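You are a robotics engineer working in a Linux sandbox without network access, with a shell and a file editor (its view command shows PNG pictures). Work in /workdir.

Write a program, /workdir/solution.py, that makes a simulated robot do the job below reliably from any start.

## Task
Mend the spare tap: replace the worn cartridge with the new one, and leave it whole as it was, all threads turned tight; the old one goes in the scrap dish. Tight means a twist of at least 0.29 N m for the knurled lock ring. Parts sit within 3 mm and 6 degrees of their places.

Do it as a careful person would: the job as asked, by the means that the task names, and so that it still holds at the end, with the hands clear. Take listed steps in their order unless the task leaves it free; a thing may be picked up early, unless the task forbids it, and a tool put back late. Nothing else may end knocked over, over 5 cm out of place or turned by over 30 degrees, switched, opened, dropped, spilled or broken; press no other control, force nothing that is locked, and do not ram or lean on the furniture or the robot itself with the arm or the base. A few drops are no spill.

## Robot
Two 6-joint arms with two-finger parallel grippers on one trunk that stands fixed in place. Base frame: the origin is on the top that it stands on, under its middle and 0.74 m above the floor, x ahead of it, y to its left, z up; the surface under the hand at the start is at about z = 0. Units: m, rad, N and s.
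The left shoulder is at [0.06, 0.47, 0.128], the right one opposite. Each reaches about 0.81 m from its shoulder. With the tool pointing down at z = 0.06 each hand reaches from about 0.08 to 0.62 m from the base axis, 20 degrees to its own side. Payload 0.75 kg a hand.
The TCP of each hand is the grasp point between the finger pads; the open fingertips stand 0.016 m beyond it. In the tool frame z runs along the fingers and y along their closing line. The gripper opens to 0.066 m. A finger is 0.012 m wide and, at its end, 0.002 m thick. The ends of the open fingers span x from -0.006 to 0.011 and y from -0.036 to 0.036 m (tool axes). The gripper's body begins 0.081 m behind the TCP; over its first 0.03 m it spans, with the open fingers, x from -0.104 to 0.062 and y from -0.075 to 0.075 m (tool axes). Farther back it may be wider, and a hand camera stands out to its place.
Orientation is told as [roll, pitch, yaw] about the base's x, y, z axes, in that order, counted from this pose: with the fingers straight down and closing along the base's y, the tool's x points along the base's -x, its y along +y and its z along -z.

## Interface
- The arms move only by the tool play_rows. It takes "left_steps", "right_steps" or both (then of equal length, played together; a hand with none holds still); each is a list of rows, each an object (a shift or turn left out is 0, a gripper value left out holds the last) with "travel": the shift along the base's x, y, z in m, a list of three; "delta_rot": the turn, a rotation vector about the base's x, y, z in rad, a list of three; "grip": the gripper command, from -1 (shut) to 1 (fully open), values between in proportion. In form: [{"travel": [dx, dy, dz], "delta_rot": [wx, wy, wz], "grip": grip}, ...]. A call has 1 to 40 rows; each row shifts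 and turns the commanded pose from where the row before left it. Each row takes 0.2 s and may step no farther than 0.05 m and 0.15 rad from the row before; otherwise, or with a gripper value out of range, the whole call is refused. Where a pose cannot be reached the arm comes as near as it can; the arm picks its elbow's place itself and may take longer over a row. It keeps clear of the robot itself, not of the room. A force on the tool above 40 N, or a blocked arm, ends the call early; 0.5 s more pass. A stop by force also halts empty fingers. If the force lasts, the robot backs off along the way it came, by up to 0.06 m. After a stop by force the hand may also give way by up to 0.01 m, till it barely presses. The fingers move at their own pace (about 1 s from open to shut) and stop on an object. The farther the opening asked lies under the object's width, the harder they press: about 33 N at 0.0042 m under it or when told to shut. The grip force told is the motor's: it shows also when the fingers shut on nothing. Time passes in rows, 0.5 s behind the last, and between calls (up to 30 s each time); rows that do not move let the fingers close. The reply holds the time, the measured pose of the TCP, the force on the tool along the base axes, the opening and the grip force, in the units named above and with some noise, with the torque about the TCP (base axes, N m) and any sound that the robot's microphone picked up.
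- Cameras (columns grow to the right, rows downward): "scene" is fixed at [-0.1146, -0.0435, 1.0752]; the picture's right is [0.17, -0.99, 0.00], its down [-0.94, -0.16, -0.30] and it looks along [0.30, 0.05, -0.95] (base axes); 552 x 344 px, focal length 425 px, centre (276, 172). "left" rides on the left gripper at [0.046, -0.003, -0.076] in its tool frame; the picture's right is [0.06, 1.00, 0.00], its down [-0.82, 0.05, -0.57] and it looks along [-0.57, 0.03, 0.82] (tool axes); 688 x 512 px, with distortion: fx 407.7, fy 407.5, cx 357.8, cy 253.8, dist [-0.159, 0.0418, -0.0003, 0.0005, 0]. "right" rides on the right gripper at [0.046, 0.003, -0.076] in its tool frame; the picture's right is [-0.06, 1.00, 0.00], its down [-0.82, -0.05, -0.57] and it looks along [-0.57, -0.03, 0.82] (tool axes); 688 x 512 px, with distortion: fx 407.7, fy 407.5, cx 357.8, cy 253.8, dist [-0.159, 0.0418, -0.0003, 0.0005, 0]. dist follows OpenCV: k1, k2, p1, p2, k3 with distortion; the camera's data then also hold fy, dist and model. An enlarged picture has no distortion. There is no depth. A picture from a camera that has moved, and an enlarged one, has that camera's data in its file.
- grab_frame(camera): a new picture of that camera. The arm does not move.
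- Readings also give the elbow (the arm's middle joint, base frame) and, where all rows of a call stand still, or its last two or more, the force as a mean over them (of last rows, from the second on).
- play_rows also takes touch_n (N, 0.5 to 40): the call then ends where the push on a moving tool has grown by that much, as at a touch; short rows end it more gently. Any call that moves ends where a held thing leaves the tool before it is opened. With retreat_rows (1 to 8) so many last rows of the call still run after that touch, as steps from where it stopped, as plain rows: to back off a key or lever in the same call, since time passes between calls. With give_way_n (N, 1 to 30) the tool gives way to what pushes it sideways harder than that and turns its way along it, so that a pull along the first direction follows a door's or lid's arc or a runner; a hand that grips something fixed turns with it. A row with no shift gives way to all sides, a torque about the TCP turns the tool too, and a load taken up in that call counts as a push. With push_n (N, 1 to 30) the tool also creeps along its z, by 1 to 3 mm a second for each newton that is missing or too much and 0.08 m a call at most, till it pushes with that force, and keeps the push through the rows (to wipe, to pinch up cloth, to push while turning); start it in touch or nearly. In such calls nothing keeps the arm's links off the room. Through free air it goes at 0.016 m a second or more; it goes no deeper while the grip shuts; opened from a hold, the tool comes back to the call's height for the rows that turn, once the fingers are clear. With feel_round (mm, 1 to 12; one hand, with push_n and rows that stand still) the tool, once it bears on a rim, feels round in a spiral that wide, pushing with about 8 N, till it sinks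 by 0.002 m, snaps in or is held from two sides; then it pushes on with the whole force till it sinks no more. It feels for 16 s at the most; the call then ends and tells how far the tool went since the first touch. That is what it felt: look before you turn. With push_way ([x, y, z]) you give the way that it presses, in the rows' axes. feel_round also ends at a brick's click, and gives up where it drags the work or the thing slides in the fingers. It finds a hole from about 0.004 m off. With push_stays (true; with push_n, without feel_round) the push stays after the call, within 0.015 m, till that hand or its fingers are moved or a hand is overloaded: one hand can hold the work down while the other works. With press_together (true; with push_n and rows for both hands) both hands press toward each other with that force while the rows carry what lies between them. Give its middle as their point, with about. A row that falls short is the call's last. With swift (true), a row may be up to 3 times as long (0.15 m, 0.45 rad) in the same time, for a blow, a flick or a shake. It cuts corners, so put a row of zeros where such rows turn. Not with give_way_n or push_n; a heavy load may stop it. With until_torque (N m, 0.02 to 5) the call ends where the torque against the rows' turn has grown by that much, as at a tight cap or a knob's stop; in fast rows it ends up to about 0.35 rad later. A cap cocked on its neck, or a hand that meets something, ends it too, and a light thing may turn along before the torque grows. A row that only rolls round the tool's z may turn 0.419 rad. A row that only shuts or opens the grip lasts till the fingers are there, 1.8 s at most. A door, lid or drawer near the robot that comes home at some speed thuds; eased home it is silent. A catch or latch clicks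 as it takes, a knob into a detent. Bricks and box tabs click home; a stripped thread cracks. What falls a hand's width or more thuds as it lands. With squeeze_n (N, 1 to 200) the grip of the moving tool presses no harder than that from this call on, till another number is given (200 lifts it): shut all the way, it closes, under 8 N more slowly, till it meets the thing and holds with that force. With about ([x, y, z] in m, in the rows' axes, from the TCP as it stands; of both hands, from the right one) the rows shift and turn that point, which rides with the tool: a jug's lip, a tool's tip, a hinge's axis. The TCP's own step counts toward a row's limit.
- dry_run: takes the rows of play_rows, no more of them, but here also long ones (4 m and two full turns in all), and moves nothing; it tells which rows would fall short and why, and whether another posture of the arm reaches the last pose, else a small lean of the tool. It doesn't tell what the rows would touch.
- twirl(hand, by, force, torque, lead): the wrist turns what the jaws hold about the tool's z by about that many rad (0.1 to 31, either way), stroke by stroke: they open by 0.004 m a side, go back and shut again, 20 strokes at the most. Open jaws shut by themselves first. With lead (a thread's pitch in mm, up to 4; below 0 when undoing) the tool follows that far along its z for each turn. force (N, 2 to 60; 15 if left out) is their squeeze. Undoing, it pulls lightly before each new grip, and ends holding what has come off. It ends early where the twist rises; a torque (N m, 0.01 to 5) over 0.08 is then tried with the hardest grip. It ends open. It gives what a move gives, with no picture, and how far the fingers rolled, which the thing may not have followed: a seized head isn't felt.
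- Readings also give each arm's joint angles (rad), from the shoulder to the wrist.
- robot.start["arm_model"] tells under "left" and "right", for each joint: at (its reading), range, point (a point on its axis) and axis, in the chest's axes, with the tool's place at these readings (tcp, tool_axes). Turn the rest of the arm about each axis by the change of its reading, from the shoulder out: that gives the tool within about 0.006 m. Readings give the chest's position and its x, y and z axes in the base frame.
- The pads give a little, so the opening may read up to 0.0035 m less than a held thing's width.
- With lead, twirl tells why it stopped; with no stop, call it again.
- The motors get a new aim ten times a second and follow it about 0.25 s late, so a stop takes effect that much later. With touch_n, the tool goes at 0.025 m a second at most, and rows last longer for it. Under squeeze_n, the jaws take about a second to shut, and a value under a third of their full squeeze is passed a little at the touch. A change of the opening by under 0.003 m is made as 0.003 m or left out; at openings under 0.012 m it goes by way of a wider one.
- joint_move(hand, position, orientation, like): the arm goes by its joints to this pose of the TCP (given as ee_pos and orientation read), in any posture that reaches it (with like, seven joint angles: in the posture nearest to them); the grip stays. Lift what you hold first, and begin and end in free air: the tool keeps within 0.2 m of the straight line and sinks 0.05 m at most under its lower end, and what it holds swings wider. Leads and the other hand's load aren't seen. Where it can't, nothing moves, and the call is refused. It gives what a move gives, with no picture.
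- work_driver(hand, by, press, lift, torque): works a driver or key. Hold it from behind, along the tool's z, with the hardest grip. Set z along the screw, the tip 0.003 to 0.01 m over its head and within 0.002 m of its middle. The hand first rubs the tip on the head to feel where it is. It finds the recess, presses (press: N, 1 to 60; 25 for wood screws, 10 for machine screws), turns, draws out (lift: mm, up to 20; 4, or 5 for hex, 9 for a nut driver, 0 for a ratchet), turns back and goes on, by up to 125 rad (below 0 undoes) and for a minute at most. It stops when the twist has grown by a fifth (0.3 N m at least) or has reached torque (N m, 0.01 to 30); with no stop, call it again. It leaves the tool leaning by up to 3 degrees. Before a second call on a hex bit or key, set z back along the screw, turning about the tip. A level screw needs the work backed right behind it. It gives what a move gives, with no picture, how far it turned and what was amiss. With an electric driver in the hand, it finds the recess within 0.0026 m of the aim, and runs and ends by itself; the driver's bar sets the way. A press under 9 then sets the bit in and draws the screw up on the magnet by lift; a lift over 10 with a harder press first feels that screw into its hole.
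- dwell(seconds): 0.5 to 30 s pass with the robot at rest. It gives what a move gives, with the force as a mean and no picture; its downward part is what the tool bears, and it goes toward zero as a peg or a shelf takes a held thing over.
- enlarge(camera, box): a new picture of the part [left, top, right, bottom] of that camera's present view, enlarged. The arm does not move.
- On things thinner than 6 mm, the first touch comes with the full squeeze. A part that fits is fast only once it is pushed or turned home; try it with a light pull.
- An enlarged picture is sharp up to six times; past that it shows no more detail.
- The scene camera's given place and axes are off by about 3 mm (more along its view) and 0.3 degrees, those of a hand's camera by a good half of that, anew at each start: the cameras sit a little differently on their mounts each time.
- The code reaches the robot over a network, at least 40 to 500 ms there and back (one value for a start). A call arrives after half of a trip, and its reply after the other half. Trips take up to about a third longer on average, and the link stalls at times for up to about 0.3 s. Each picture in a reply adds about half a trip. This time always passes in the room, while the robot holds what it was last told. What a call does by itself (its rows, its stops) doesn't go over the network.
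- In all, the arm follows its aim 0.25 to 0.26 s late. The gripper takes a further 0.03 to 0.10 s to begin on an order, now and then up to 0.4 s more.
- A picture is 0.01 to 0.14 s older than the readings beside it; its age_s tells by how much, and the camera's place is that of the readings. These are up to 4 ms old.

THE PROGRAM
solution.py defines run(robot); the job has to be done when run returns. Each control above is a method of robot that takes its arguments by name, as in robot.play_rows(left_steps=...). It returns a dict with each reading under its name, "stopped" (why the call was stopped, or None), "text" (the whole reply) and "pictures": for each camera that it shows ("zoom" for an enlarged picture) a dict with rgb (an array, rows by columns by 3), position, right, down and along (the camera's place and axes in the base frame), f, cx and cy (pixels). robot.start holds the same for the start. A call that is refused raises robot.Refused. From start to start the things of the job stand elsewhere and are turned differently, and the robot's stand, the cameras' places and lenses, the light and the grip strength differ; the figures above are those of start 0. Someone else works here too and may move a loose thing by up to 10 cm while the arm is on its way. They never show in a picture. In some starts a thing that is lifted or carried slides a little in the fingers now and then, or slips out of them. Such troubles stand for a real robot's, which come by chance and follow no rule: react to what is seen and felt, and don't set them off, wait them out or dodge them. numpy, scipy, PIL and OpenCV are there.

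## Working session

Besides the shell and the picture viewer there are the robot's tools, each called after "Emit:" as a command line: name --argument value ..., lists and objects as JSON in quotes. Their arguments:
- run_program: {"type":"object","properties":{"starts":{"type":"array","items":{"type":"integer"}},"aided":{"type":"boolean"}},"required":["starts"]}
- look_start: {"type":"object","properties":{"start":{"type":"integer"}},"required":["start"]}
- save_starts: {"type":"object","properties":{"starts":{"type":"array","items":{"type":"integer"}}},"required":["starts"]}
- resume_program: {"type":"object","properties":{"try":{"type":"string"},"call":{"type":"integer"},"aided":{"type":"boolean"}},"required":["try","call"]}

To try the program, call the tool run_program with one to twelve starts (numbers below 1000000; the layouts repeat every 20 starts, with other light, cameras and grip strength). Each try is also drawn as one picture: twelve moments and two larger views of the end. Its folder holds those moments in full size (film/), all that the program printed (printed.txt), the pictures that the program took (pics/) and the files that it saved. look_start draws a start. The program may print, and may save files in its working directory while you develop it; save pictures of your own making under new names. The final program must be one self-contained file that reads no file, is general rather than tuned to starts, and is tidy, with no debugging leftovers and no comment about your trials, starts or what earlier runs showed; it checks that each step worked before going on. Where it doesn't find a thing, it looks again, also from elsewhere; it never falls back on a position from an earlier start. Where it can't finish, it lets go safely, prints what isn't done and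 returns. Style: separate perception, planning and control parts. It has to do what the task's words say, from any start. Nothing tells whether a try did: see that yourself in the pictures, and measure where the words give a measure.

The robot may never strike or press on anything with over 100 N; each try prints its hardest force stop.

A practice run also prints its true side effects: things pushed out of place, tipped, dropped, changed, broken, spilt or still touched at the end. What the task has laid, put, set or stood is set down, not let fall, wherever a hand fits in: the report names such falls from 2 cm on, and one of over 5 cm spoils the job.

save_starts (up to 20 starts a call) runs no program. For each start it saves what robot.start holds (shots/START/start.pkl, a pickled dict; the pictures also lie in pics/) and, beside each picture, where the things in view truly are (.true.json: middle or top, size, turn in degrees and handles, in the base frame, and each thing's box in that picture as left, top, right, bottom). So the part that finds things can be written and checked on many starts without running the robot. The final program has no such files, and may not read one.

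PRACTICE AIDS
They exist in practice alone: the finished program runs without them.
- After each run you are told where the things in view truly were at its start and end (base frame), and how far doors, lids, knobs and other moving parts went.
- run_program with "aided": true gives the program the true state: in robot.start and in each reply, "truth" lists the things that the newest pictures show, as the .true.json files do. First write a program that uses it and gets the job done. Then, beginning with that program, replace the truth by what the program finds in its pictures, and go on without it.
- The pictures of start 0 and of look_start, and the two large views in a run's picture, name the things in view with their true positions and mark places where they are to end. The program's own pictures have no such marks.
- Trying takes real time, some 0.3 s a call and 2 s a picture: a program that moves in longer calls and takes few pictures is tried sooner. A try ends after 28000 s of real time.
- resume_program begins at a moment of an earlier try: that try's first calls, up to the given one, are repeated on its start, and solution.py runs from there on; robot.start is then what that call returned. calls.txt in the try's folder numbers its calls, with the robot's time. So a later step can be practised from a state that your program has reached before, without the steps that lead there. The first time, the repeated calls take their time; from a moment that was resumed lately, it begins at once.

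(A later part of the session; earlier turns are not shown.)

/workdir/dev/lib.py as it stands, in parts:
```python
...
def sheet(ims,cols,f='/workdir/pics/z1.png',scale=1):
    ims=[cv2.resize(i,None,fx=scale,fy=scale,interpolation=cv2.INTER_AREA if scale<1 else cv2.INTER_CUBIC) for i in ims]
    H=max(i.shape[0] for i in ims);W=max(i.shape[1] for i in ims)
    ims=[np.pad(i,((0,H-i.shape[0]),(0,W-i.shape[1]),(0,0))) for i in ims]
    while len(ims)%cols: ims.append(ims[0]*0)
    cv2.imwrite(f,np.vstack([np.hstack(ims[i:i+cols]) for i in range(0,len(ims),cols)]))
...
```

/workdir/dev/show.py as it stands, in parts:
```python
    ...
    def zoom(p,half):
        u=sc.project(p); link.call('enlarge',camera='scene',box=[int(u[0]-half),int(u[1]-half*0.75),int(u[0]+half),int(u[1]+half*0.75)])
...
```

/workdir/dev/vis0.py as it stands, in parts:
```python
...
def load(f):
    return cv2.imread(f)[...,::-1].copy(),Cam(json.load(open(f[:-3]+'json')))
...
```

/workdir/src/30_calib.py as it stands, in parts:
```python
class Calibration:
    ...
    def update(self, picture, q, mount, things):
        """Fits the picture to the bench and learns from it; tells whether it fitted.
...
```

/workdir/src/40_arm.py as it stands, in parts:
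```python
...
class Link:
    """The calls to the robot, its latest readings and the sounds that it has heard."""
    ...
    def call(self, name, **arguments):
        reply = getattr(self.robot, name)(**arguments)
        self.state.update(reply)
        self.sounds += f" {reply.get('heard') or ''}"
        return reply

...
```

```bash
cd /workdir; cat src/50_job.py
```

```text
class Worker:
    """Finds, takes, carries and fits parts, and keeps track of where they are."""

    def __init__(self, link, left, right):
        self.link, self.left, self.right = link, left, right
        self.places = {part: upright(part.seat * UP) for part in (*RESTS, WORN)}
        self.stand = upright((0, 0, 0))
        self.seats = {}      # each part's place in the stand's frame, as it was seen before it came off
        self.carried = {}    # for each hand, a part and its pose in the tool's frame
        self.fast = set()    # the parts that were snapped home or turned tight

    # ---- looking

    def things(self, but=None):
        """The shapes and poses of what may hide something."""
        known = list(self.places.items()) + [(part, hand.pose @ hold) for hand, (part, hold) in self.carried.items()]
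        return [(part.shape, pose) for part, pose in known if part is not but]

    def look(self, hand):
        """A hand's picture; what sits on the tap follows the stand to where that is seen."""
        picture = hand.look(self.things())
        shift, self.stand = hand.calibration.stand @ self.stand.inverse(), hand.calibration.stand
        self.places = {part: shift @ place if on_tap(place) else place for part, place in self.places.items()}
        return picture

    def spot(self, part, picture):
        """Looks for a part where it should be, and else in all the picture; tells whether it was found."""
        others, sighting = self.things(but=part), Sighting(None, 0.0, 0)
        if part in self.places:
            sighting = find_near(picture, part.shape, self.places.pop(part), others)
        if sighting.share < 0.5:
            sightings = [find_anywhere(picture, part.shape, others)]
            if part.seat:
                sightings.append(find_threaded(picture, part.shape, self.stand.apply(part.seat * UP), others))
            sighting = max(sightings + [sighting], key=lambda s: s.share * (s.inliers >= 35))
            if sighting.share < 0.45 or sighting.inliers < 35:
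                return False
        self.places[part] = upright(sighting.pose.p, sighting.pose.yaw)
        return True

    def search(self, hand, part):
        for pose in [tool_pose(hand.pose.raised_to(0.225).p, hand.facing)] + lookouts(hand):
            if hand.reaches(pose):
                self.travel(hand, pose, opening=FULL_OPENING)
                if self.spot(part, self.look(hand)):
                    return
        raise Failure(f"the {part} is not to be found")

    def approach(self, hand, part):
        """Brings the open hand over a part, and gives the grasp that its picture from there asks for."""
        for _ in range(6):
            if part not in self.places:
                self.search(hand, part)
            grasp = grasp_of(hand, part, self.places[part])
            hover = grasp.raised_to(free_level(grasp.p, self.places) + FINGER_REACH)
            away = np.linalg.norm(hand.pose.twist_to(hover) * [1, 1, 0.2, 0, 0, 0.03])
            if max(away, abs(hand.arm.opening - part.opening)) > 5 * MM:
                self.travel(hand, hover, opening=part.opening)
            if self.spot(part, self.look(hand)):
                grasp = grasp_of(hand, part, self.places[part])
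                if np.linalg.norm(hand.pose.twist_to(grasp) * [1, 1, 0, 0, 0, 0.03]) < 6 * MM:
                    return grasp
        raise Failure(f"the {part} does not stay where it is seen")

    def check_width(self, hand, part):
        if abs(hand.arm.opening - part.width) > 4 * MM:
            self.carried.pop(hand, None)
            raise Setback(f"the {part} is not in the fingers")

    def update_hold(self, hand, picture):
        part, hold = self.carried[hand]
        sighting = find_held(picture, part.shape, hand.pose, hold, self.things(but=part))
        if sighting.share >= 0.5:
            slide = hold.twist_to(hand.pose.inverse() @ sighting.pose)
            within_noise = np.linalg.norm(slide[:3]) < 2.5 * MM and np.linalg.norm(slide[3:5]) < 3 * DEG
            self.carried[hand] = part, hold.moved(slide * (0.5 if within_noise else 1.0))

    # ---- moving

    def hang(self, hand):
        """How far the fingers, or what they carry, reach under the TCP."""
        return max(FINGER_REACH, self.carried[hand][1].p[2] if hand in self.carried else 0.0)

    def travel(self, hand, goal, **options):
        hand.move(*route(hand, goal, self.hang(hand), self.places), **options)
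        if hand in self.carried:
            self.check_width(hand, self.carried[hand][0])

    def rise(self, hand, along=None, **options):
        """Goes straight up into free air, from where it is or along the upright through a pose."""
        pose = along or hand.pose
        height = max(hand.pose.p[2], free_level(pose.p, self.places) + self.hang(hand))
        hand.move(pose.raised_to(height), speed=10 * MM, **options)
        hand.arm.regain_aim()

    def back_off(self, hand):
        if hand in self.carried:
            with contextlib.suppress(Setback):
                self.check_width(hand, self.carried[hand][0])
        opening = None if hand in self.carried else min(hand.arm.opening + 18 * MM, FULL_OPENING)
        with contextlib.suppress(Setback):
            self.rise(hand, opening=opening, free=False)

    def come_down(self, hand, part, grasp):
        """Puts the open fingers round a part."""
        hand.settle(grasp.raised_to(hand.pose.p[2]), within=2 * MM)
        hand.move(grasp, speed=8 * MM, opening=part.opening)
        if hand.pose.p[2] > grasp.p[2] + 3 * MM:
            hand.move(grasp, speed=4 * MM, free=False)
        if hand.pose.p[2] > grasp.p[2] + 3 * MM:
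            raise Setback(f"the fingers do not get round the {part}")
        hand.settle(grasp)

    def pull(self, hand, forces):
        """Pulls straight up, harder and harder; tells whether the hand came up."""
        start = hand.pose
        for force in forces:
            hand.move(start.shifted(4 * MM * UP), speed=4 * MM, free=False, push=force * UP)
            if hand.pose.p[2] > start.p[2] + 2.5 * MM:
                return True
        return False

    def pick(self, hand, part, grasp):
        seated = on_tap(self.places[part])
        self.fast.discard(part)
        if seated:
            self.seats.setdefault(part, hand.calibration.stand.inverse() @ self.places[part])
        if seated and part is LOCK and self.places[LOCK].p[2] < LOCK.seat + THREAD_LENGTH + 3 * MM:
            self.unscrew(hand, grasp)
        else:
            self.come_down(hand, part, grasp)
            hand.arm.shut(part.squeeze)
        hold = hand.pose.inverse() @ self.places.pop(part)
        self.carried[hand] = part, Pose(hold.p * [1, 0, 1], hold.R)
        self.check_width(hand, part)
        if seated and not self.pull(hand, (0, 6, 11, 16, 21)):
            self.places[part] = hand.pose @ self.carried.pop(hand)[1]
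            raise Setback(f"the {part} does not come off")
        self.rise(hand, along=tool_pose(grasp.p, hand.pose.yaw), free=False)
        self.check_width(hand, part)

    def put(self, hand, part, target_of):
        """Sets the carried part down at the pose that target_of gives for the latest picture."""
        target = target_of(None)
        for attempt in range(5):
            release = release_of(hand, part, self.carried[hand][1], target)
            hover = release.shifted((free_level(target.p, self.places) - target.p[2]) * UP)
            if attempt and np.linalg.norm(hand.pose.twist_to(hover) * [1, 1, 0.3, 0.05, 0.05, 0.05]) < 5 * MM:
                break
            self.travel(hand, hover)
            picture = self.look(hand)
            self.update_hold(hand, picture)
            target = target_of(picture)
        in_tap = on_tap(target)
        entry = release.shifted((part.entry - target.p[2] if in_tap else 12 * MM) * UP)
        hand.settle(hover, within=2 * MM)
        hand.move(entry, speed=8 * MM)
        self.check_width(hand, part)
        hand.settle(entry, within=0.7 * MM if in_tap else 1.2 * MM)
        self.link.sounds = ""
        down = hand.lower(release.shifted(-MM * UP))
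        self.check_width(hand, part)
        if not down:
            raise Setback(f"the {part} does not go down")
        if in_tap and part is not LOCK:
            hand.move(release.shifted(-MM * UP), free=False, push=-5 * UP)
        self.listen(part)
        del self.carried[hand]
        self.places[part] = target
        self.rise(hand, opening=part.opening)

    def transfer(self, hand, part, target_of, arrived):
        """Tells whether a part is seen to have arrived; if not, it is taken to its target."""
        if hand not in self.carried:
            grasp = self.approach(hand, part)
            if arrived(self.places[part]):
                return True
            self.pick(hand, part, grasp)
        self.put(hand, part, target_of)
        return False

    # ---- fastening

    def unscrew(self, hand, grasp):
        """Undoes the lock ring stroke by stroke, and ends holding it."""
        start, gap = tool_pose(grasp.p, STROKE_FROM), max(self.places[LOCK].p[2] - LOCK.seat - 1.5 * MM, 0)
        hand.move(start.raised_to(hand.pose.p[2]))
        self.come_down(hand, LOCK, start)
        for stroke in range(1, 11):
            hand.arm.shut(LOCK.squeeze)
            self.check_width(hand, LOCK)
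            if stroke == 1:
                self.break_loose(hand)
            else:
                hand.arm.roll(STROKE)
            gap += STROKE / (2 * np.pi) * THREAD_PITCH
            if gap > THREAD_LENGTH and self.pull(hand, (0,)):
                self.places[LOCK] = upright(hand.pose.p - LOCK.hold * UP)
                return
            hand.arm.roll(-STROKE, opening=LOCK.opening)
            hand.settle(start.raised_to(LOCK.seat + LOCK.hold + min(gap, THREAD_LENGTH)))
        raise Failure("the lock ring does not come off its thread")

    @staticmethod
    def break_loose(hand):
        """The first stroke, which begins slowly and is given up if the ring does not yield."""
        hand.arm.roll(STROKE / 4, SLOW_ROLL)
        if hand.arm.twist < -SEATED:
            raise Setback("the lock ring does not turn")
        hand.arm.roll(STROKE * 3 / 4)

    def screw(self, hand):
        """Turns the lock ring down its thread till it seats, and tightens it."""
        seated = tool_pose(self.places[LOCK].p, STROKE_FROM + STROKE).raised_to(LOCK.seat + LOCK.hold)
        gap = np.clip(self.places[LOCK].p[2] - LOCK.seat, 0, THREAD_LENGTH)
        hand.move(seated.raised_to(hand.pose.p[2]))
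        self.come_down(hand, LOCK, seated.shifted(gap * UP))
        for _ in range(8):
            hand.arm.shut(LOCK.squeeze)
            self.check_width(hand, LOCK)
            if self.run_down(hand):
                self.tighten(hand)
                break
            gap = max(gap - STROKE / (2 * np.pi) * THREAD_PITCH, 0)
            hand.arm.roll(STROKE, opening=LOCK.opening)
            hand.settle(seated.shifted(gap * UP))
        self.places[LOCK] = upright(seated.p + (gap - LOCK.hold) * UP)
        self.rise(hand, opening=LOCK.opening)

    @staticmethod
    def run_down(hand):
        """One stroke down the thread, in pieces; tells whether it met the seat."""
        for piece, share in enumerate((0.04, 0.24, 0.24, 0.24, 0.24)):
            hand.arm.roll(-STROKE * share, SLOW_ROLL, **{"until_torque": SEATED} if piece else {})
            if hand.arm.stopped or hand.arm.twist > SEATED:
                return True
        return False

    def tighten(self, hand):
        """Turns on by small steps; the fingers may slide over the knurl before they bite."""
        twists = []
        for _ in range(24):
            hand.arm.roll(-1.5 * DEG)
            twists.append(hand.arm.twist)
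            if twists[-1] >= TIGHT + 0.08 or (len(twists) >= 4 and max(twists[-3:]) < FREE):
                break
        if max(twists[-12:]) >= TIGHT and twists[-1] >= FREE:
            self.fast.add(LOCK)

    def snap(self, hand, part):
        """Presses on a part's top with the fingertips till it is heard to snap home."""
        place = self.places[part]
        top = part.seat + part.shape.solids[:, 2].max() + FINGER_REACH
        touch = tool_pose(np.r_[place.p[:2], top], hand.pose.yaw)
        hand.move(touch.shifted(6 * MM * UP), speed=8 * MM, opening=SNAPS[part])
        hand.settle(touch.shifted(6 * MM * UP))
        for force in (16, 21, 26):
            hand.move(touch, speed=4 * MM, free=False, push=-force * UP)
            if self.listen(part):
                break
        hand.move(touch.shifted(6 * MM * UP), speed=4 * MM, free=False)
        self.rise(hand)

    def listen(self, part):
        """Notes and tells whether a part has snapped home since the sounds were cleared."""
        if "snap" in self.link.sounds:
            self.fast.add(part)
        return part in self.fast


class Job(Worker):
    """The steps of the repair. Each tells whether it is seen to be done, and else works toward that."""

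    def take_off(self, hand, part):
        rest = upright(RESTS[part])
        return self.transfer(hand, part, lambda picture: rest, lambda place: place.p[1] > TAP_ZONE)

    def scrap(self, hand, part):
        def in_dish(picture):
            if picture is not None:
                self.spot(DISH, picture)
            if DISH not in self.places:
                self.search(hand, DISH)
            return upright(self.places[DISH].p + DISH_FLOOR * UP)

        return self.transfer(hand, part, in_dish, lambda place: np.linalg.norm(place.p - in_dish(None).p) < 28 * MM)

    def fit(self, hand, part):
        def seat(above):
            seen = self.seats[WORN if part is NEW else part]
            return hand.calibration.stand @ upright(np.r_[seen.p[:2], part.seat + above], seen.yaw)

        loose = THREAD_LENGTH if part is LOCK and part not in self.fast else 0.0
        if not self.transfer(hand, part, lambda picture: seat(loose), lambda place: is_at(part, place, seat(0), loose)):
            return False
        if part in self.fast or part not in (LOCK, *SNAPS):
            return True
        if part is LOCK:
            self.screw(hand)
        else:
            self.snap(hand, part)
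        return False

    def get_ready(self, hand, *parts):
        """Calibrates a hand from the end of the board inward, and looks out for parts on the way."""
        for pose in lookouts(hand)[:2]:
            self.travel(hand, pose)
            picture = self.look(hand)
            for part in parts:
                if part not in self.places:
                    self.spot(part, picture)
        return hand.fitted

    def stand_by(self, hand):
        self.travel(hand, lookouts(hand)[0])
        return True

    def steps(self):
        """What is to be done, each with its method, its hand and its parts."""
        return [("find the tap", self.get_ready, self.left),
                *((f"take off the {part}", self.take_off, self.left, part) for part in RESTS),
                ("find the new cartridge and the dish", self.get_ready, self.right, NEW, DISH),
                ("put the worn cartridge in the scrap dish", self.scrap, self.right, WORN),
                ("fit the new cartridge", self.fit, self.right, NEW),
                ("take the right hand away", self.stand_by, self.right),
                *((f"put back the {part}", self.fit, self.left, part) for part in reversed(RESTS)),
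                ("take the left hand away", self.stand_by, self.left)]

    def do(self, step, hand, *parts):
        for _ in range(8):
            try:
                if step(hand, *parts):
                    return
            except Setback as setback:
                print(f"Trying again: {setback}.")
                self.back_off(hand)
        raise Failure("it went wrong again and again")


def find_hands(link):
    """Finds the bench with the scene camera, if need be with the arms out of its way."""
    arms = Arm(link, "left"), Arm(link, "right")
    bench = find_bench(Picture(link.state["pictures"]["scene"]))
    for x, y in ((0.3, 0.4), (0.2, 0.3)):
        if bench is None:
            for arm, sign in zip(arms, (1, -1)):
                arm.jump(tool_pose((x, sign * y, 0.3), -sign * np.pi / 2))
        for camera in ("scene", "right", "left"):
            bench = bench or find_bench(link.picture(camera))
    if bench is None:
        raise Failure("the tap's board is not to be seen")
    hands = [Hand(arm, bench) for arm in arms]
    for hand in hands:
        ready = bench @ lookouts(hand)[0].raised_to(0.24)
        hand.arm.jump(tool_pose(ready.p, ready.yaw))
    return hands
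```

```bash
cd /workdir; cat dev/harness.py dev/mk.sh dev/full.py dev/res.sh dev/show.py dev/lib.py dev/cases.py
```

```text
# ---- development only
import pickle, os, time
np.set_printoptions(precision=1,suppress=True,linewidth=200)
TN={'handle':'tap handle','cover dome':'cover dome','heat limit ring':'heat limit ring','lock ring':'knurled lock ring','thrust ring':'thrust ring','worn cartridge':'worn cartridge','new cartridge':'new cartridge','scrap dish':'scrap dish'}
S6=np.r_[[1000]*3,[57.3]*3]
class Spy:
    def __init__(s,robot,n0=0):
        s.robot=robot; s.start=robot.start; s.log=[]; s.n=n0; s.truth={}; s.fresh=set(); s.t=0
        s.take(robot.start)
    def take(s,r):
        if r.get('pictures'): s.fresh=set()
        for t in r.get('truth',[]):
            if 'size' in t and 'centre' in t:
                o=s.truth.get(t['name']); s.truth[t['name']]=t; s.fresh.add(t['name'])
                if o and t['name'] in('tap stand','tap parts board','scrap dish','tap leaflet','washing basket') and (np.linalg.norm(np.subtract(o['centre'],t['centre']))>0.0015 or o['yaw']!=t['yaw']): print('  MOVED',s.n,t['name'],np.subtract(t['centre'],o['centre'])*1000,t['yaw']-o['yaw'])
    def __getattr__(s,name):
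        f=getattr(s.robot,name)
        if name=='Refused': return f
        def g(**kw):
            r=f(**kw); s.n+=1; s.t=r.get('t',s.t)
            d={k:v for k,v in r.items() if k!='pictures'}
            d['pictures']={c:{k:v for k,v in p.items() if k!='rgb'} for c,p in r.get('pictures',{}).items()}
            s.log.append((s.n,name,kw,d)); s.take(r)
            if r.get('stopped'): print('  !',s.n,r['stopped'][:150])
            if r.get('heard'): print('  ~',s.n,r['heard'])
            for k in r:
                if 'short' in k or 'reach' in k or 'leant' in k: print('  SHORT',s.n,k,str(r[k])[:200])
            return r
        return g
def P(pose): return f"{pose.p*1000} yaw {np.degrees(pose.yaw):.1f} tilt {np.degrees(pose.R[:2,2])}"
def show(h,tag=''):
    a=h.arm; print('   ',SPY.n,tag,P(h.pose),'F',np.round(a.reading('wrist_force')),'T',a.twist,'w %.1f'%(a.opening*1000),a.reading('finger_force'))
def truth_of(part):
    t=SPY.truth.get(TN[part.name])
    if t is None or t['name'] not in SPY.fresh: return None,0
    c=np.array(t['centre'])-ORIGIN; yaw=np.radians(t['yaw']+90)
    if part is HANDLE: return upright([c[0]+0.033*np.cos(yaw),c[1]+0.033*np.sin(yaw),c[2]-0.0158],yaw),t['tilt']
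    return upright([c[0],c[1],c[2]-t['size'][2]/2],yaw),t['tilt']
def versus(part,pose):
    t,tilt=truth_of(part)
    if t is None: return ''
    if pose is None: return f'TRUE {P(t)[:-12]} tilt {tilt}'
    d=t.twist_to(pose)*S6
    return f"err {d[:3]}"+(f" {np.degrees(wrap(pose.yaw-t.yaw,part.shape.period)):.1f}" if part.shape.period else f" (yaw {np.degrees(t.yaw):.0f})")+(f' truetilt {tilt}' if tilt>1 else '')
def around(owner,name):
    def deco(fn):
        if owner is None: old=globals()[name]; globals()[name]=lambda *a,**k: fn(old,*a,**k)
        else: old=getattr(owner,name); setattr(owner,name,lambda *a,**k: fn(old,*a,**k))
    return deco
BYSHAPE={p.shape:p for p in (HANDLE,DOME,LIMIT,LOCK,WASHER,WORN,NEW,DISH)}
LAST={}
@around(None,'fit_camera')
def _(f,*a):
    r=f(*a); LAST['fit']=r; return r
@around(Hand,'look')
def _(f,h,things):
    pre=h.pose; pic=f(h,things); r=LAST['fit']; d=pre.twist_to(h.pose)*S6; LAST['pic']=pic; LAST['mount']=(flat(h.mount),h.arm.opening,h.arm.side)
    print(f"  look {SPY.n} {h.arm.side[0]} at {np.round(h.pose.p*1000).astype(int)} {'' if h.fitted else 'NOFIT '}{r.inliers} {r.share:.2f} inn {d[:3]} st {h.calibration.state[18:]*[1000,1000,57]}"+('' if h.mount else ' NOMOUNT')); return pic
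def _finder(name):
    @around(None,name)
    def _(f,picture,shape,*a):
        t0=time.process_time(); s=f(picture,shape,*a); p=BYSHAPE[shape]; extra=''
        if name=='find_held' and s.pose is not None: extra=f" slide {a[1].twist_to(a[0].inverse()@s.pose)*S6}"
        print(f"    {name[5:]} {p} {s.share:.2f} {s.inliers} {'' if s.pose is None else s.pose.p*1000} {versus(p,s.pose)}{extra}"+(f' {time.process_time()-t0:.0f}s' if time.process_time()-t0>1 else '')); LAST['s']=s
        if HOOK: HOOK(name,picture,shape,a,s)
        CASES.append(dict(n=SPY.n,kind=name,part=p.name,cam=(picture.pose.p,picture.pose.R),mount=LAST.get('mount'),args=flat(a),found=flat(s.pose),share=s.share,inliers=s.inliers,truth=SPY.truth.get(TN[p.name]) if TN[p.name] in SPY.fresh else None,origin=ORIGIN))
        return s
HOOK=None; CASES=[]
def flat(a):
    if isinstance(a,Pose): return ('pose',a.p,a.R)
    if isinstance(a,Shape): return ('shape',BYSHAPE[a].name)
    if isinstance(a,(list,tuple)): return [flat(x) for x in a]
    return a
for _n in ('find_near','find_anywhere','find_held','find_threaded'): _finder(_n)
@around(Hand,'lower')
def _(f,h,goal):
    n=SPY.n; r=f(h,goal); print(f"    lower {r} calls {n}-{SPY.n} miss {goal.twist_to(h.pose)*S6} F {np.round(h.arm.reading('wrist_force'))}"); return r
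@around(Worker,'pull')
def _(f,w,h,forces):
    n=SPY.n; r=f(w,h,forces); print(f"    pull {r} x{SPY.n-n} w {h.arm.opening*1000:.1f} grip {h.arm.reading('finger_force')}"); return r
@around(Arm,'roll')
def _(f,a,angle,*b,**k):
    q=a.q[5]; f(a,angle,*b,**k)
    if k.get('opening') is None: print(f" [{SPY.n}: {np.degrees(a.q[5]-q):.0f} T{a.twist} w{a.opening*1000:.1f}]",end='')
    else: print()
@around(Arm,'follow')
def _(f,a,path,**k):
    f(a,path,**k)
    if k.get('push') is not None and k['push'][2]<-10: print(f"    push {SPY.n} {k['push'][2]} F {np.round(a.reading('wrist_force'))} miss {(a.pose.p-a.chain.forward(path[-1])[0].p)*1000}")
class _Pk(pickle.Pickler):
    def persistent_id(s,o):
        if isinstance(o,Spy): return 'spy'
        if isinstance(o,Part): return 'p:'+o.name
        if isinstance(o,type) and globals().get(o.__name__) is o and o.__module__==Pose.__module__: return 'c:'+o.__name__
class _Un(pickle.Unpickler):
    def persistent_load(s,i): return SPY if i=='spy' else globals()[i[2:]] if i[0]=='c' else {p.name:p for p in BYSHAPE.values()}[i[2:]]
def checkpoint(obj,name):
    obj.link.state['pictures']={}
    with open(f'cp_{name}.pkl','wb') as f: _Pk(f).dump((SPY.n,obj,ORIGIN,SPY.truth))
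def restore(path):
    global ORIGIN
    SPY.n,obj,ORIGIN,SPY.truth=_Un(open(path,'rb')).load()
    obj.__dict__.setdefault('fast',set()); obj.__dict__.setdefault('stand',obj.left.calibration.stand)
    for h in (obj.left,obj.right): h.arm.__dict__.setdefault('adrift',False)
    return obj
def do_steps(job,first=0,last=99):
    for i,(name,*step) in enumerate(job.steps()):
        if first<=i<last:
            if SAVE: checkpoint(job,i)
            print(f'== {i} {name} (call {SPY.n}, t {SPY.t:.0f})'); job.do(*step)
    print(f'== DONE (call {SPY.n}, t {SPY.t:.0f})')
    for k in TN.values():
        t=SPY.truth.get(k)
        if t: print('   end',k,(np.array(t['centre'])-ORIGIN)*1000,t['yaw'],t['tilt'],np.array(t['foot_top_z'])*1000)
SAVE=True
def begin(robot):
    global SPY,ORIGIN
    SPY=Spy(robot); ORIGIN=np.zeros(3)
    if 'cover dome' in SPY.truth: ORIGIN=np.array(SPY.truth['cover dome']['centre'])*[1,1,0]
    elif 'tap handle' in SPY.truth: ORIGIN=np.array(SPY.truth['tap handle']['centre'])*[1,1,0]+[0.033,0,0]
    return SPY
def run(robot):
    import sys,traceback; sys.stdout=open('notes.txt','w',buffering=1)
    begin(robot); pickle.dump({k:v for k,v in robot.start.items() if k!='pictures'},open('start.pkl','wb'))
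    try: main(SPY)
    except Exception: print(traceback.format_exc())
    finally: pickle.dump(SPY.log,open('log.pkl','wb')); pickle.dump(CASES,open('cases.pkl','wb'))
#!/bin/bash
cd /workdir; cat src/[0-8]*.py dev/harness.py dev/$1 > solution.py
def main(robot):
    link=Link(robot); job=Job(link,*find_hands(link)); do_steps(job)
#!/bin/bash
# res.sh RUN STEP [LAST]
cd /workdir; d=$(ls -d runs/$1* | head -1)
echo "def main(robot):
    do_steps(restore('/workdir/$d/cp_$2.pkl'),$2,${3:-99})" > dev/_res.py; dev/mk.sh _res.py; echo $d; grep "^== $2 " $d/notes.txt
def axes(z,y):
    z=unit(np.array(z,float)); y=np.array(y,float); y=unit(y-(y@z)*z); return np.array([np.cross(y,z),y,z]).T
def main(robot):
    job=restore('/workdir/runs/032_start8/cp_6.pkl'); h=job.left; link=job.link
    sc=link.picture('scene')
    def zoom(p,half):
        u=sc.project(p); link.call('enlarge',camera='scene',box=[int(u[0]-half),int(u[1]-half*0.75),int(u[0]+half),int(u[1]+half*0.75)])
    for part in (HANDLE,DOME,LIMIT,LOCK,WASHER):
        job.pick(h,part,job.approach(h,part))
        job.travel(h,tool_pose(mm(0,200,260),h.facing)); back=h.arm.aim; like=h.arm.reading('joint angles')
        for z,y in (((-0.3,-0.7,0.65),(1,0,0)),((0.45,-0.85,0.1),(-0.55,-0.3,0.8)),((0.45,-0.85,0.1),(-0.7,-0.45,-0.55))):
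            try: h.arm.jump(Pose(np.array([0.27,0.12,0.52]),axes(z,-np.array(y) if y[2]>=0 else np.array(y))))
            except Exception as e: print('refused',e); continue
            print(part,SPY.n,np.degrees(h.arm.q),h.arm.reading('elbow'))
            zoom(h.arm.pose.p,55 if part is HANDLE else 40)
            if part is WASHER: zoom(h.arm.pose.apply([0,0,-0.1]),130)
        link.state['left_joint angles']=like; h.arm.jump(back)
        rest=upright(RESTS[part]); job.put(h,part,lambda p: rest)
import glob,json,pickle,os,sys,time
for _f in sorted(glob.glob('/workdir/src/[0-8]*.py')): exec(compile(open(_f).read(),_f,'exec'))
np.set_printoptions(precision=2,suppress=True,linewidth=200)
def loadpic(f):
    d=json.load(open(f[:-3]+'json')); d['rgb']=cv2.imread(f)[...,::-1]; return Picture(d)
def bgr(p): return np.ascontiguousarray(np.clip(p.rgb,0,255).astype(np.uint8)[...,::-1])
def draw(im,uv,col=(0,255,0),r=1):
    for u in np.reshape(uv,(-1,2)):
        if np.isfinite(u).all() and abs(u).max()<4000: cv2.circle(im,(int(u[0]*8+.5),int(u[1]*8+.5)),int(r*8),col,-1,cv2.LINE_AA,3)
def sheet(ims,cols,f='/workdir/pics/z1.png',scale=1):
    ims=[cv2.resize(i,None,fx=scale,fy=scale,interpolation=cv2.INTER_AREA if scale<1 else cv2.INTER_CUBIC) for i in ims]
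    H=max(i.shape[0] for i in ims);W=max(i.shape[1] for i in ims)
    ims=[np.pad(i,((0,H-i.shape[0]),(0,W-i.shape[1]),(0,0))) for i in ims]
    while len(ims)%cols: ims.append(ims[0]*0)
    cv2.imwrite(f,np.vstack([np.hstack(ims[i:i+cols]) for i in range(0,len(ims),cols)]))
def loadk(f):
    rgb,p,R,foc,c,d,m,t=pickle.load(open(f,'rb'));pic=Picture.__new__(Picture)
    pic.rgb=rgb.astype(np.float32);pic.size=np.array(rgb.shape[1::-1]);pic.pose=Pose(p,R);pic.focal=foc;pic.centre=c;pic.dist=d;pic.mask=m;pic.truth=t;pic.kept={};return pic
def rawpic(f):
    d=json.load(open(f[:-3]+'json')); d['rgb']=np.ascontiguousarray(cv2.imread(f)[...,::-1]); return d
class Replay:
    """feeds back the recorded replies"""
    class Refused(Exception): pass
    def __init__(s,run):
        s.dir=d=sorted(glob.glob('/workdir/runs/'+run+'*'))[0]; s.log=pickle.load(open(d+'/log.pkl','rb')); s.i=0
        if os.path.exists(d+'/start.pkl'): s.start=pickle.load(open(d+'/start.pkl','rb'))
        else: s.start=pickle.load(open('/workdir/shots/%d/start.pkl'%(int(d.split('start')[-1])%20),'rb'))
        s.start['pictures']={c:rawpic(d+f'/pics/000_{c}.png') for c in ('scene','left','right')}
        s.files=[f for f in sorted(glob.glob(d+'/pics/*.png')) if not os.path.basename(f).startswith('000')]; s.k=0
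    def __getattr__(s,name):
        def g(**kw):
            n,nm,k0,rep=s.log[s.i]; s.i+=1
            if nm!=name: raise SystemExit(f'replay diverged at {n}: {nm} vs {name}')
            rep=dict(rep)
            if name in('grab_frame','enlarge'):
                c,=rep['pictures']; rep['pictures']={c:dict(rep['pictures'][c],rgb=rawpic(s.files[s.k])['rgb'])}; s.k+=1
            return rep
        return g
exec(open('/workdir/dev/lib.py').read())
PARTS={p.name:p for p in (HANDLE,DOME,LIMIT,LOCK,WASHER,WORN,NEW,DISH)}
def unflat(a):
    if isinstance(a,tuple) and len(a) and isinstance(a[0],str): return Pose(a[1],a[2]) if a[0]=='pose' else PARTS[a[1]].shape
    if isinstance(a,list):
        return tuple(unflat(x) for x in a) if len(a)==2 and isinstance(a[0],tuple) and a[0][0]=='shape' else [unflat(x) for x in a]
    return a
def truth_pose(name,t,origin):
    if t is None: return None
    c=np.array(t['centre'])-origin; yaw=np.radians(t['yaw']+90)
    if name=='handle': return upright([c[0]+0.033*np.cos(yaw),c[1]+0.033*np.sin(yaw),c[2]-0.0158],yaw)
    return upright([c[0],c[1],c[2]-t['size'][2]/2],yaw)
def load_cases(pat):
    for d in sorted(glob.glob('/workdir/runs/'+pat+'*')):
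        if not os.path.exists(d+'/cases.pkl'): continue
        log=pickle.load(open(d+'/log.pkl','rb')); grabs=[n for n,name,*_ in log if name=='grab_frame']
        files=[f for f in sorted(glob.glob(d+'/pics/*.png')) if not os.path.basename(f).startswith('000')]
        files=files[len(files)-len(grabs):]
        for c in pickle.load(open(d+'/cases.pkl','rb')):
            if c['n'] not in grabs: continue
            c['file']=files[grabs.index(c['n'])]; c['run']=os.path.basename(d); yield c
def case_pic(c):
    p=loadpic(c['file']); m,opening,side=c['mount']
    if m is not None: p.mask=finger_mask(p.at(unflat(m)),opening)
    return p.at(Pose(*c['cam']))
def overlay(p,shape,pose,others=[],size=130,zoom=3):
    im=bgr(p); u=p.project(pose.p+shape.height/2*UP); x0,y0=np.clip(u-size,0,p.size-2*size).astype(int)
    im=cv2.resize(im[y0:y0+2*size,x0:x0+2*size],None,fx=zoom,fy=zoom,interpolation=cv2.INTER_CUBIC)
    e=shape.seen(p,pose,others).placed(pose); px,nr=p.normals(e.points,e.tangents,e.outward); off,st=find_edges(p.rgb,px,nr,2)
    ok=(st>10)&(abs(off)<1)
    draw(im,(px[ok]-[x0,y0]+.5)*zoom-.5,(0,255,0)); draw(im,(px[~ok]-[x0,y0]+.5)*zoom-.5,(255,0,255)); return im
```

```bash
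cd /workdir; cat runs/033_start8/notes.txt | grep -v "^  look\|near\|held" | head -60; python3 -c "
exec(open('dev/lib.py').read())
fs=sorted(glob.glob('runs/033_start8/pics/*zoom.png'))
ims=[cv2.imread(f) for f in fs]; print([i.shape for i in ims])
sheet(ims,3,scale=0.8)
"
```

```text
refused it found no way there; nothing moved
handle 108 [ 56.2 -24.8 102.6  35.3  11.2  17.4] [0.02, 0.53, 0.4248]
handle 110 [ 56.2 -25.1 102.7  35.9  10.5 111.4] [0.019, 0.5309, 0.4251]
    lower True calls 115-118 miss [-0.2 -0.6  2.1 -0.2 -0.1 -0.1] F [-1.  4.  1.]
refused it found no way there; nothing moved
cover dome 126 [ 56.1 -24.9 102.4  34.6  11.4  18.2] [0.02, 0.5301, 0.4249]
cover dome 128 [ 56.1 -25.2 102.6  36.1  10.6 110.7] [0.019, 0.531, 0.4249]
    lower True calls 133-136 miss [ 0.7 -1.8  1.1 -0.5 -0.3  0. ] F [ 2. -4.  4.]
refused it found no way there; nothing moved
heat limit ring 144 [ 55.9 -25.  102.5  35.2  11.3  17.5] [0.0189, 0.5299, 0.425]
heat limit ring 146 [ 56.4 -25.2 102.7  34.2  10.  112.6] [0.0191, 0.532, 0.425]
    lower True calls 151-154 miss [ 0.2 -1.   2.  -0.3 -0.3 -0.3] F [ 2. -3.  6.]
refused it found no way there; nothing moved
lock ring 162 [ 56.1 -24.8 102.6  33.4  11.1  19.3] [0.0201, 0.5301, 0.4249]
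lock ring 164 [ 56.  -25.1 102.6  36.1  10.9 110.8] [0.019, 0.531, 0.425]
    lower True calls 169-172 miss [ 0.7 -0.8  1.3 -0.   0.  -0.1] F [-2. -2.  4.]
refused it found no way there; nothing moved
thrust ring 181 [ 56.2 -25.  102.5  32.4  11.   20.4] [0.02, 0.5301, 0.4249]
Traceback (most recent call last):
  File "solution.py", line 1684, in run
    try: main(SPY)
         ~~~~^^^^^
  File "solution.py", line 1702, in main
    if part is WASHER: zoom(h.arm.pose.apply([0,0,-0.1]),130)
                       ~~~~^^^^^^^^^^^^^^^^^^^^^^^^^^^^^^^^^^
  File "solution.py", line 1693, in zoom
    u=sc.project(p); link.call('enlarge',camera='scene',box=[int(u[0]-half),int(u[1]-half*0.75),int(u[0]+half),int(u[1]+half*0.75)])
                     ~~~~~~~~~^^^^^^^^^^^^^^^^^^^^^^^^^^^^^^^^^^^^^^^^^^^^^^^^^^^^^^^^^^^^^^^^^^^^^^^^^^^^^^^^^^^^^^^^^^^^^^^^^^^^^^
  File "solution.py", line 984, in call
    reply = getattr(self.robot, name)(**arguments)
  File "solution.py", line 1579, in g
    r=f(**kw); s.n+=1; s.t=r.get('t',s.t)
Refused: -131 is not a number from 0 to 552

[(344, 552, 3), (344, 552, 3), (344, 552, 3), (344, 552, 3), (344, 552, 3), (344, 552, 3), (344, 552, 3), (344, 552, 3), (344, 552, 3)]
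```

View /workdir/pics/z1.png

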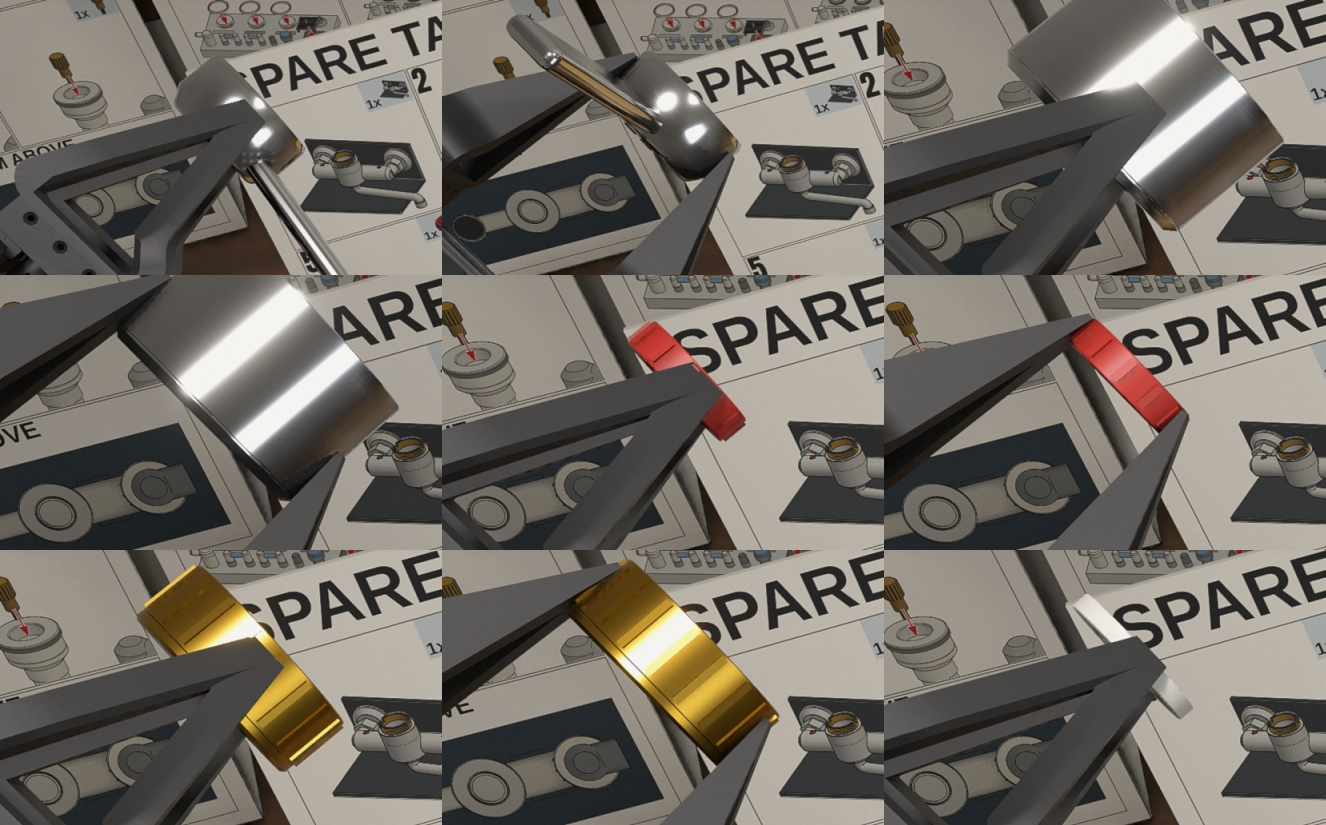

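```bash
cd /workdir; cat dev/lg.py; grep -n -A22 "== 4" runs/032_start16/notes.txt | cut -c1-260
```

```text
import pickle,sys,glob,numpy as np
np.set_printoptions(precision=1,suppress=True,linewidth=220)
d=sorted(glob.glob('/workdir/runs/'+sys.argv[1]+'*'))[0]
a,b=int(sys.argv[2]),int(sys.argv[3]); side=sys.argv[4] if len(sys.argv)>4 else 'left'
for n,name,kw,r in pickle.load(open(d+'/log.pkl','rb')):
    if a<=n<=b and name not in('grab_frame','dry_run','enlarge'):
        rows=kw.get(side+'_steps',[])
        tr=sum((np.array(x.get('travel',[0,0,0])) for x in rows),np.zeros(3))*1000
        ro=sum((np.array(x.get('delta_rot',[0,0,0])) for x in rows),np.zeros(3))*57.3
        print(n,name[:4],len(rows),'d',tr,ro,'| p',np.array(r[side+'_ee_pos'])*1000,'q',np.delete(np.degrees(r[side+'_joint angles']),2),'F',np.array(r[side+'_wrist_force']),'w %.1f'%(r[side+'_gripper_width']*1000), {k:v for k,v in r.items() if k in('stopped','heard') and v})
        if len(sys.argv)>5: print('     ',r['text'][:400])
35:== 4 take off the lock ring (call 54, t 124)
36-  look 56 l at [  1   1 192] 121 0.82 inn [-0.1 -0.4 -0.3] st [-0.3  0.5  0. ]
37-    near lock ring 0.89 107 [ -0.4   0.8 112.9] err [-0.4  0.8  0.4] (yaw -0)
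38- [60: 56 T-0.04 w49.0] [61: 168 T-0.09 w48.8]
39- [64: 225 T-0.1 w49.9]
40- [67: 224 T-0.09 w48.8]
41- [70: 225 T-0.05 w50.1]
42- [73: 224 T-0.01 w48.8]    pull False x1 w 48.6 grip 32.6
43-
44-  MOVED 78 tap stand [-6.  7.  0.] -2.0
45-  ! 78 stopped in row 10 (left hand): the held thing left the tool; the commanded pose is now the measured one
46- [78: 172 T0.03 w0.0]Traceback (most recent call last):
47-  File "solution.py", line 1684, in run
48-    try: main(SPY)
49-         ~~~~^^^^^
50-  File "solution.py", line 1688, in main
51-    link=Link(robot); job=Job(link,*find_hands(link)); do_steps(job)
52-                                                       ~~~~~~~~^^^^^
53-  File "solution.py", line 1669, in do_steps
54-    print(f'== {i} {name} (call {SPY.n}, t {SPY.t:.0f})'); job.do(*step)
55-                                                           ~~~~~~^^^^^^^
56-  File "solution.py", line 1533, in do
57-    if step(hand, *parts):
```

```bash
cd /workdir; python3 dev/lg.py 032_start16 66 80 | cut -c1-260; ls runs/032_start16 runs/032_start16/film; cat runs/032_start16/calls.txt | sed -n 74,80p | cut -c1-250
```

```text
66 play 2 d [ 0.2 -0.   0.4] [-0.2 -0.   0.6] | p [175.7 -17.5 137.9] q [ 76.5  30.1  63.7   0.5  86.3 -67.2] F [ 2.6 -4.6  1.6] w 48.8 {}
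67 play 10 d [0. 0. 0.] [  0.4   7.1 224.9] | p [175.4 -17.  139.2] q [ 76.5  30.   63.6   0.4  86.5 156.9] F [ 1.2 -8.5  4.1] w 48.8 {}
68 play 12 d [-0.6  0.1  1.3] [  -0.2   -7.1 -226. ] | p [175.4 -17.  139.1] q [ 76.5  30.   63.7   0.4  86.4 -67.6] F [ 1.9 -8.8  1.5] w 65.8 {}
69 play 2 d [ 0.  -0.  -0.2] [-0.1  0.   0.5] | p [175.5 -17.2 139. ] q [ 76.5  29.9  63.8   0.4  86.3 -67.7] F [  2.9 -13.2   5.3] w 50.1 {}
70 play 10 d [0. 0. 0.] [  0.3   7.5 224.9] | p [175.6 -17.1 139.8] q [ 76.5  29.9  63.7   0.4  86.3 156.8] F [  3.7 -11.    8. ] w 50.1 {}
71 play 12 d [ 0.2 -0.2  0.8] [   0.2   -8.  -225.5] | p [175.7 -16.8 139.8] q [ 76.5  29.8  63.8   0.3  86.3 -67.5] F [ 1.7 -6.5  2. ] w 65.9 {}
72 play 2 d [0.1 0.4 0. ] [-0.   0.   0.7] | p [175.8 -17.1 139.7] q [ 76.5  29.8  63.9   0.3  86.1 -67.5] F [  2.9 -12.6   5.2] w 48.8 {}
73 play 10 d [0. 0. 0.] [ -0.2   8.  224.9] | p [175.5 -17.5 140.5] q [ 76.5  29.8  63.8   0.4  86.1 156.9] F [ 2.3 -8.7  4. ] w 48.8 {}
74 play 6 d [-0.2 -0.6  4.7] [-0.2 -0.1 -0.7] | p [175.7 -17.5 141.9] q [ 76.5  29.7  63.6   0.4  86.3 156.9] F [  3.1 -11.    1.1] w 48.6 {}
75 play 12 d [ 0.2 -0.1 -2.6] [   0.5   -8.9 -224.8] | p [176.4 -18.1 143.3] q [ 76.5  29.7  63.4   0.2  86.4 -67.6] F [  3.5 -10.3   3.3] w 65.8 {}
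76 play 6 d [ 0.1 -0.3 -0.8] [0.8 0.3 1.4] | p [175.7 -17.7 142.8] q [ 76.5  30.3  62.5   0.4  87.6 -66.6] F [-1.7  7.7 -3.9] w 65.8 {}
77 play 2 d [-0.1  0.2  1. ] [-0.1 -0.   0. ] | p [175.2 -17.8 142.8] q [ 76.6  30.3  62.5   0.4  87.6 -66.6] F [-0.1 -3.9  1.2] w 49.9 {}
78 play 10 d [0. 0. 0.] [  0.4   6.2 224.9] | p [143.9 -27.4 143.9] q [ 79.3  30.2  62.4   2.9  86.7 105.2] F [-5.1  4.7 -0.6] w 0.0 {'stopped': 'stopped in row 10 (left hand): the held thing left the tool; the commanded pose is now the measured one'}
runs/032_start16:
calls.txt
cases.pkl
cp_0.pkl
cp_1.pkl
cp_2.pkl
cp_3.pkl
cp_4.pkl
film
film.png
log.pkl
notes.txt
pics
printed.txt
solution.py
start.pkl

runs/032_start16/film:
00_0s.png
01_14s.png
02_30s.png
03_44s.png
04_58s.png
05_76s.png
06_87s.png
07_111s.png
08_130s.png
09_148s.png
10_178s.png
11_190s.png
74 180.0 s play_rows
75 183.4 s play_rows
76 185.4 s play_rows
77 187.5 s play_rows
78 190.2 s play_rows
```

```bash
cd /workdir; cat > dev/e20.py <<'EOF'
def main(robot):
    link=Link(robot); link.state.update(pickle.load(open('/workdir/runs/032_start16/start.pkl','rb'))|{k:v for k,v in robot.start.items() if k.startswith('left')})
    ax=np.array([0.4,6.2,224.9])/57.3/10
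    for i in range(10):
        r=link.call('play_rows',left_steps=[{'delta_rot':list(ax)}])
        print(i,r['t'],np.array(r['left_ee_pos'])*1000,np.delete(np.degrees(r['left_joint angles']),2),r['left_wrist_force'],r['left_ft_torque'],r['left_gripper_width'])
        if i>4: link.call('grab_frame',camera='left')
        if r['stopped']: break
EOF
dev/mk.sh e20.py
```

```text
(no output)
```

Emit:
resume_program --try "032_start16" --call 77 --aided true

```text
start 16: the program ran to its end; ended at 199 s after 11 calls; force stops 0; side effects: none; picture: runs/034_start16/film.png
truly, at the start (base frame, m): new cartridge middle [0.218, -0.205, 0.047], turned -60.0 degrees; cover dome middle [0.173, -0.02, 0.129], turned -90.0 degrees; tap handle middle [0.14, -0.02, 0.168], turned -90.0 degrees; scrap dish inside top [0.118, -0.295, 0.013], turned -90.0 degrees; yellow t-shirt middle [0.319, -0.557, 0.037], its own corners (two of the hem, then the upper outer ends) [[0.323, -0.636, 0.006], [0.315, -0.564, 0.006], [0.417, -0.508, 0.006], [0.242, -0.612, 0.006]], the middle of its top edge [0.342, -0.473, 0.01], 21% lying open; washing basket middle [0.328, -0.56, 0.04], turned 0.0 degrees; trap leaflet middle [0.617, 0.412, 0.133], turned -90.0 degrees; scrap dish middle [0.118, -0.295, 0.022], turned -90.0 degrees; tap leaflet middle [0.387, -0.063, 0.133], turned -92.0 degrees
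truly, at the end (base frame, m): new cartridge middle [0.218, -0.205, 0.047], turned -60.0 degrees; thrust ring middle [0.174, -0.022, 0.128], turned -90.0 degrees; heat limit ring middle [0.219, 0.194, 0.023], turned -90.0 degrees; knurled lock ring middle [0.174, -0.021, 0.129], turned -74.0 degrees; cover dome middle [0.139, 0.214, 0.029], turned -90.0 degrees; tap handle middle [0.127, 0.146, 0.025], turned -92.0 degrees; worn cartridge middle [0.174, -0.022, 0.128], turned -90.0 degrees; scrap dish inside top [0.118, -0.295, 0.013], turned -90.0 degrees; tap stand middle [0.181, -0.048, 0.065], turned -90.0 degrees; tap parts board middle [0.158, -0.02, 0.01], turned -90.0 degrees; scrap dish middle [0.118, -0.295, 0.022], turned -90.0 degrees; tap leaflet middle [0.387, -0.063, 0.133], turned -92.0 degrees; yellow t-shirt middle [0.319, -0.557, 0.037], its own corners (two of the hem, then the upper outer ends) [[0.323, -0.636, 0.006], [0.315, -0.564, 0.006], [0.417, -0.508, 0.006], [0.242, -0.612, 0.006]], the middle of its top edge [0.342, -0.473, 0.01], 21% lying open; washing basket middle [0.328, -0.56, 0.04], turned 0.0 degrees
```

```bash
cd /workdir; d=$(ls -d runs/034*); cat $d/notes.txt; ls $d/pics | tail
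```

```text
0 188.5 [176.  -17.1 143. ] [ 76.5  30.3  62.4   0.3  87.7 -47.7] [0.2, 1.1, 2.0] [-0.07, 0.06, -0.78] 0.0494
1 189.9 [176.7 -12.7 142.7] [ 76.3  30.1  62.8   0.2  88.6 -22.6] [0.3, 5.5, 1.5] [0.5, 0.19, -0.31] 0.0486
2 191.4 [174.3 -12.6 142.5] [76.5 30.1 62.8  0.3 88.8 -1.8] [-2.1, 13.8, 1.2] [-0.26, -0.04, -0.67] 0.0486
3 192.4 [172.9 -14.  142.6] [76.6 30.1 62.8  0.6 88.4 21.2] [-2.2, 6.5, 0.8] [-0.07, -0.05, -0.5] 0.0493
4 193.4 [168.  -12.9 142.6] [77.  30.1 62.8  1.1 89.  43.4] [-2.5, 7.8, 5.4] [0.3, 0.24, -0.17] 0.048
5 194.4 [164.3 -15.4 142.5] [77.4 30.1 62.9  1.3 88.5 65.2] [-7.2, 4.0, 3.9] [-0.05, -0.09, -0.63] 0.0467
6 196.4 [149.6 -22.5 142.7] [78.6 30.1 62.8  2.8 87.4 90. ] [-13.1, -2.3, -0.2] [-0.53, -0.04, -0.27] 0.0254
  ! 10 stopped in row 1 (left hand): the held thing left the tool; the commanded pose is now the measured one
7 198.3 [144.2 -26.2 144.1] [ 79.1  30.   62.7   3.2  86.7 112.2] [0.4, -3.0, 1.2] [0.22, -0.03, 0.03] 0.0
110_left.json
110_left.png
112_left.json
112_left.png
115_left.json
115_left.png
```

```bash
cd /workdir; python3 -c "
exec(open('dev/lib.py').read())
fs=sorted(glob.glob('runs/034_start16/pics/*left.png'))
sheet([cv2.imread(f) for f in fs],3,scale=0.7)
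"; cat runs/034_start16/printed.txt | tail -5
```

```text
(no output)
```

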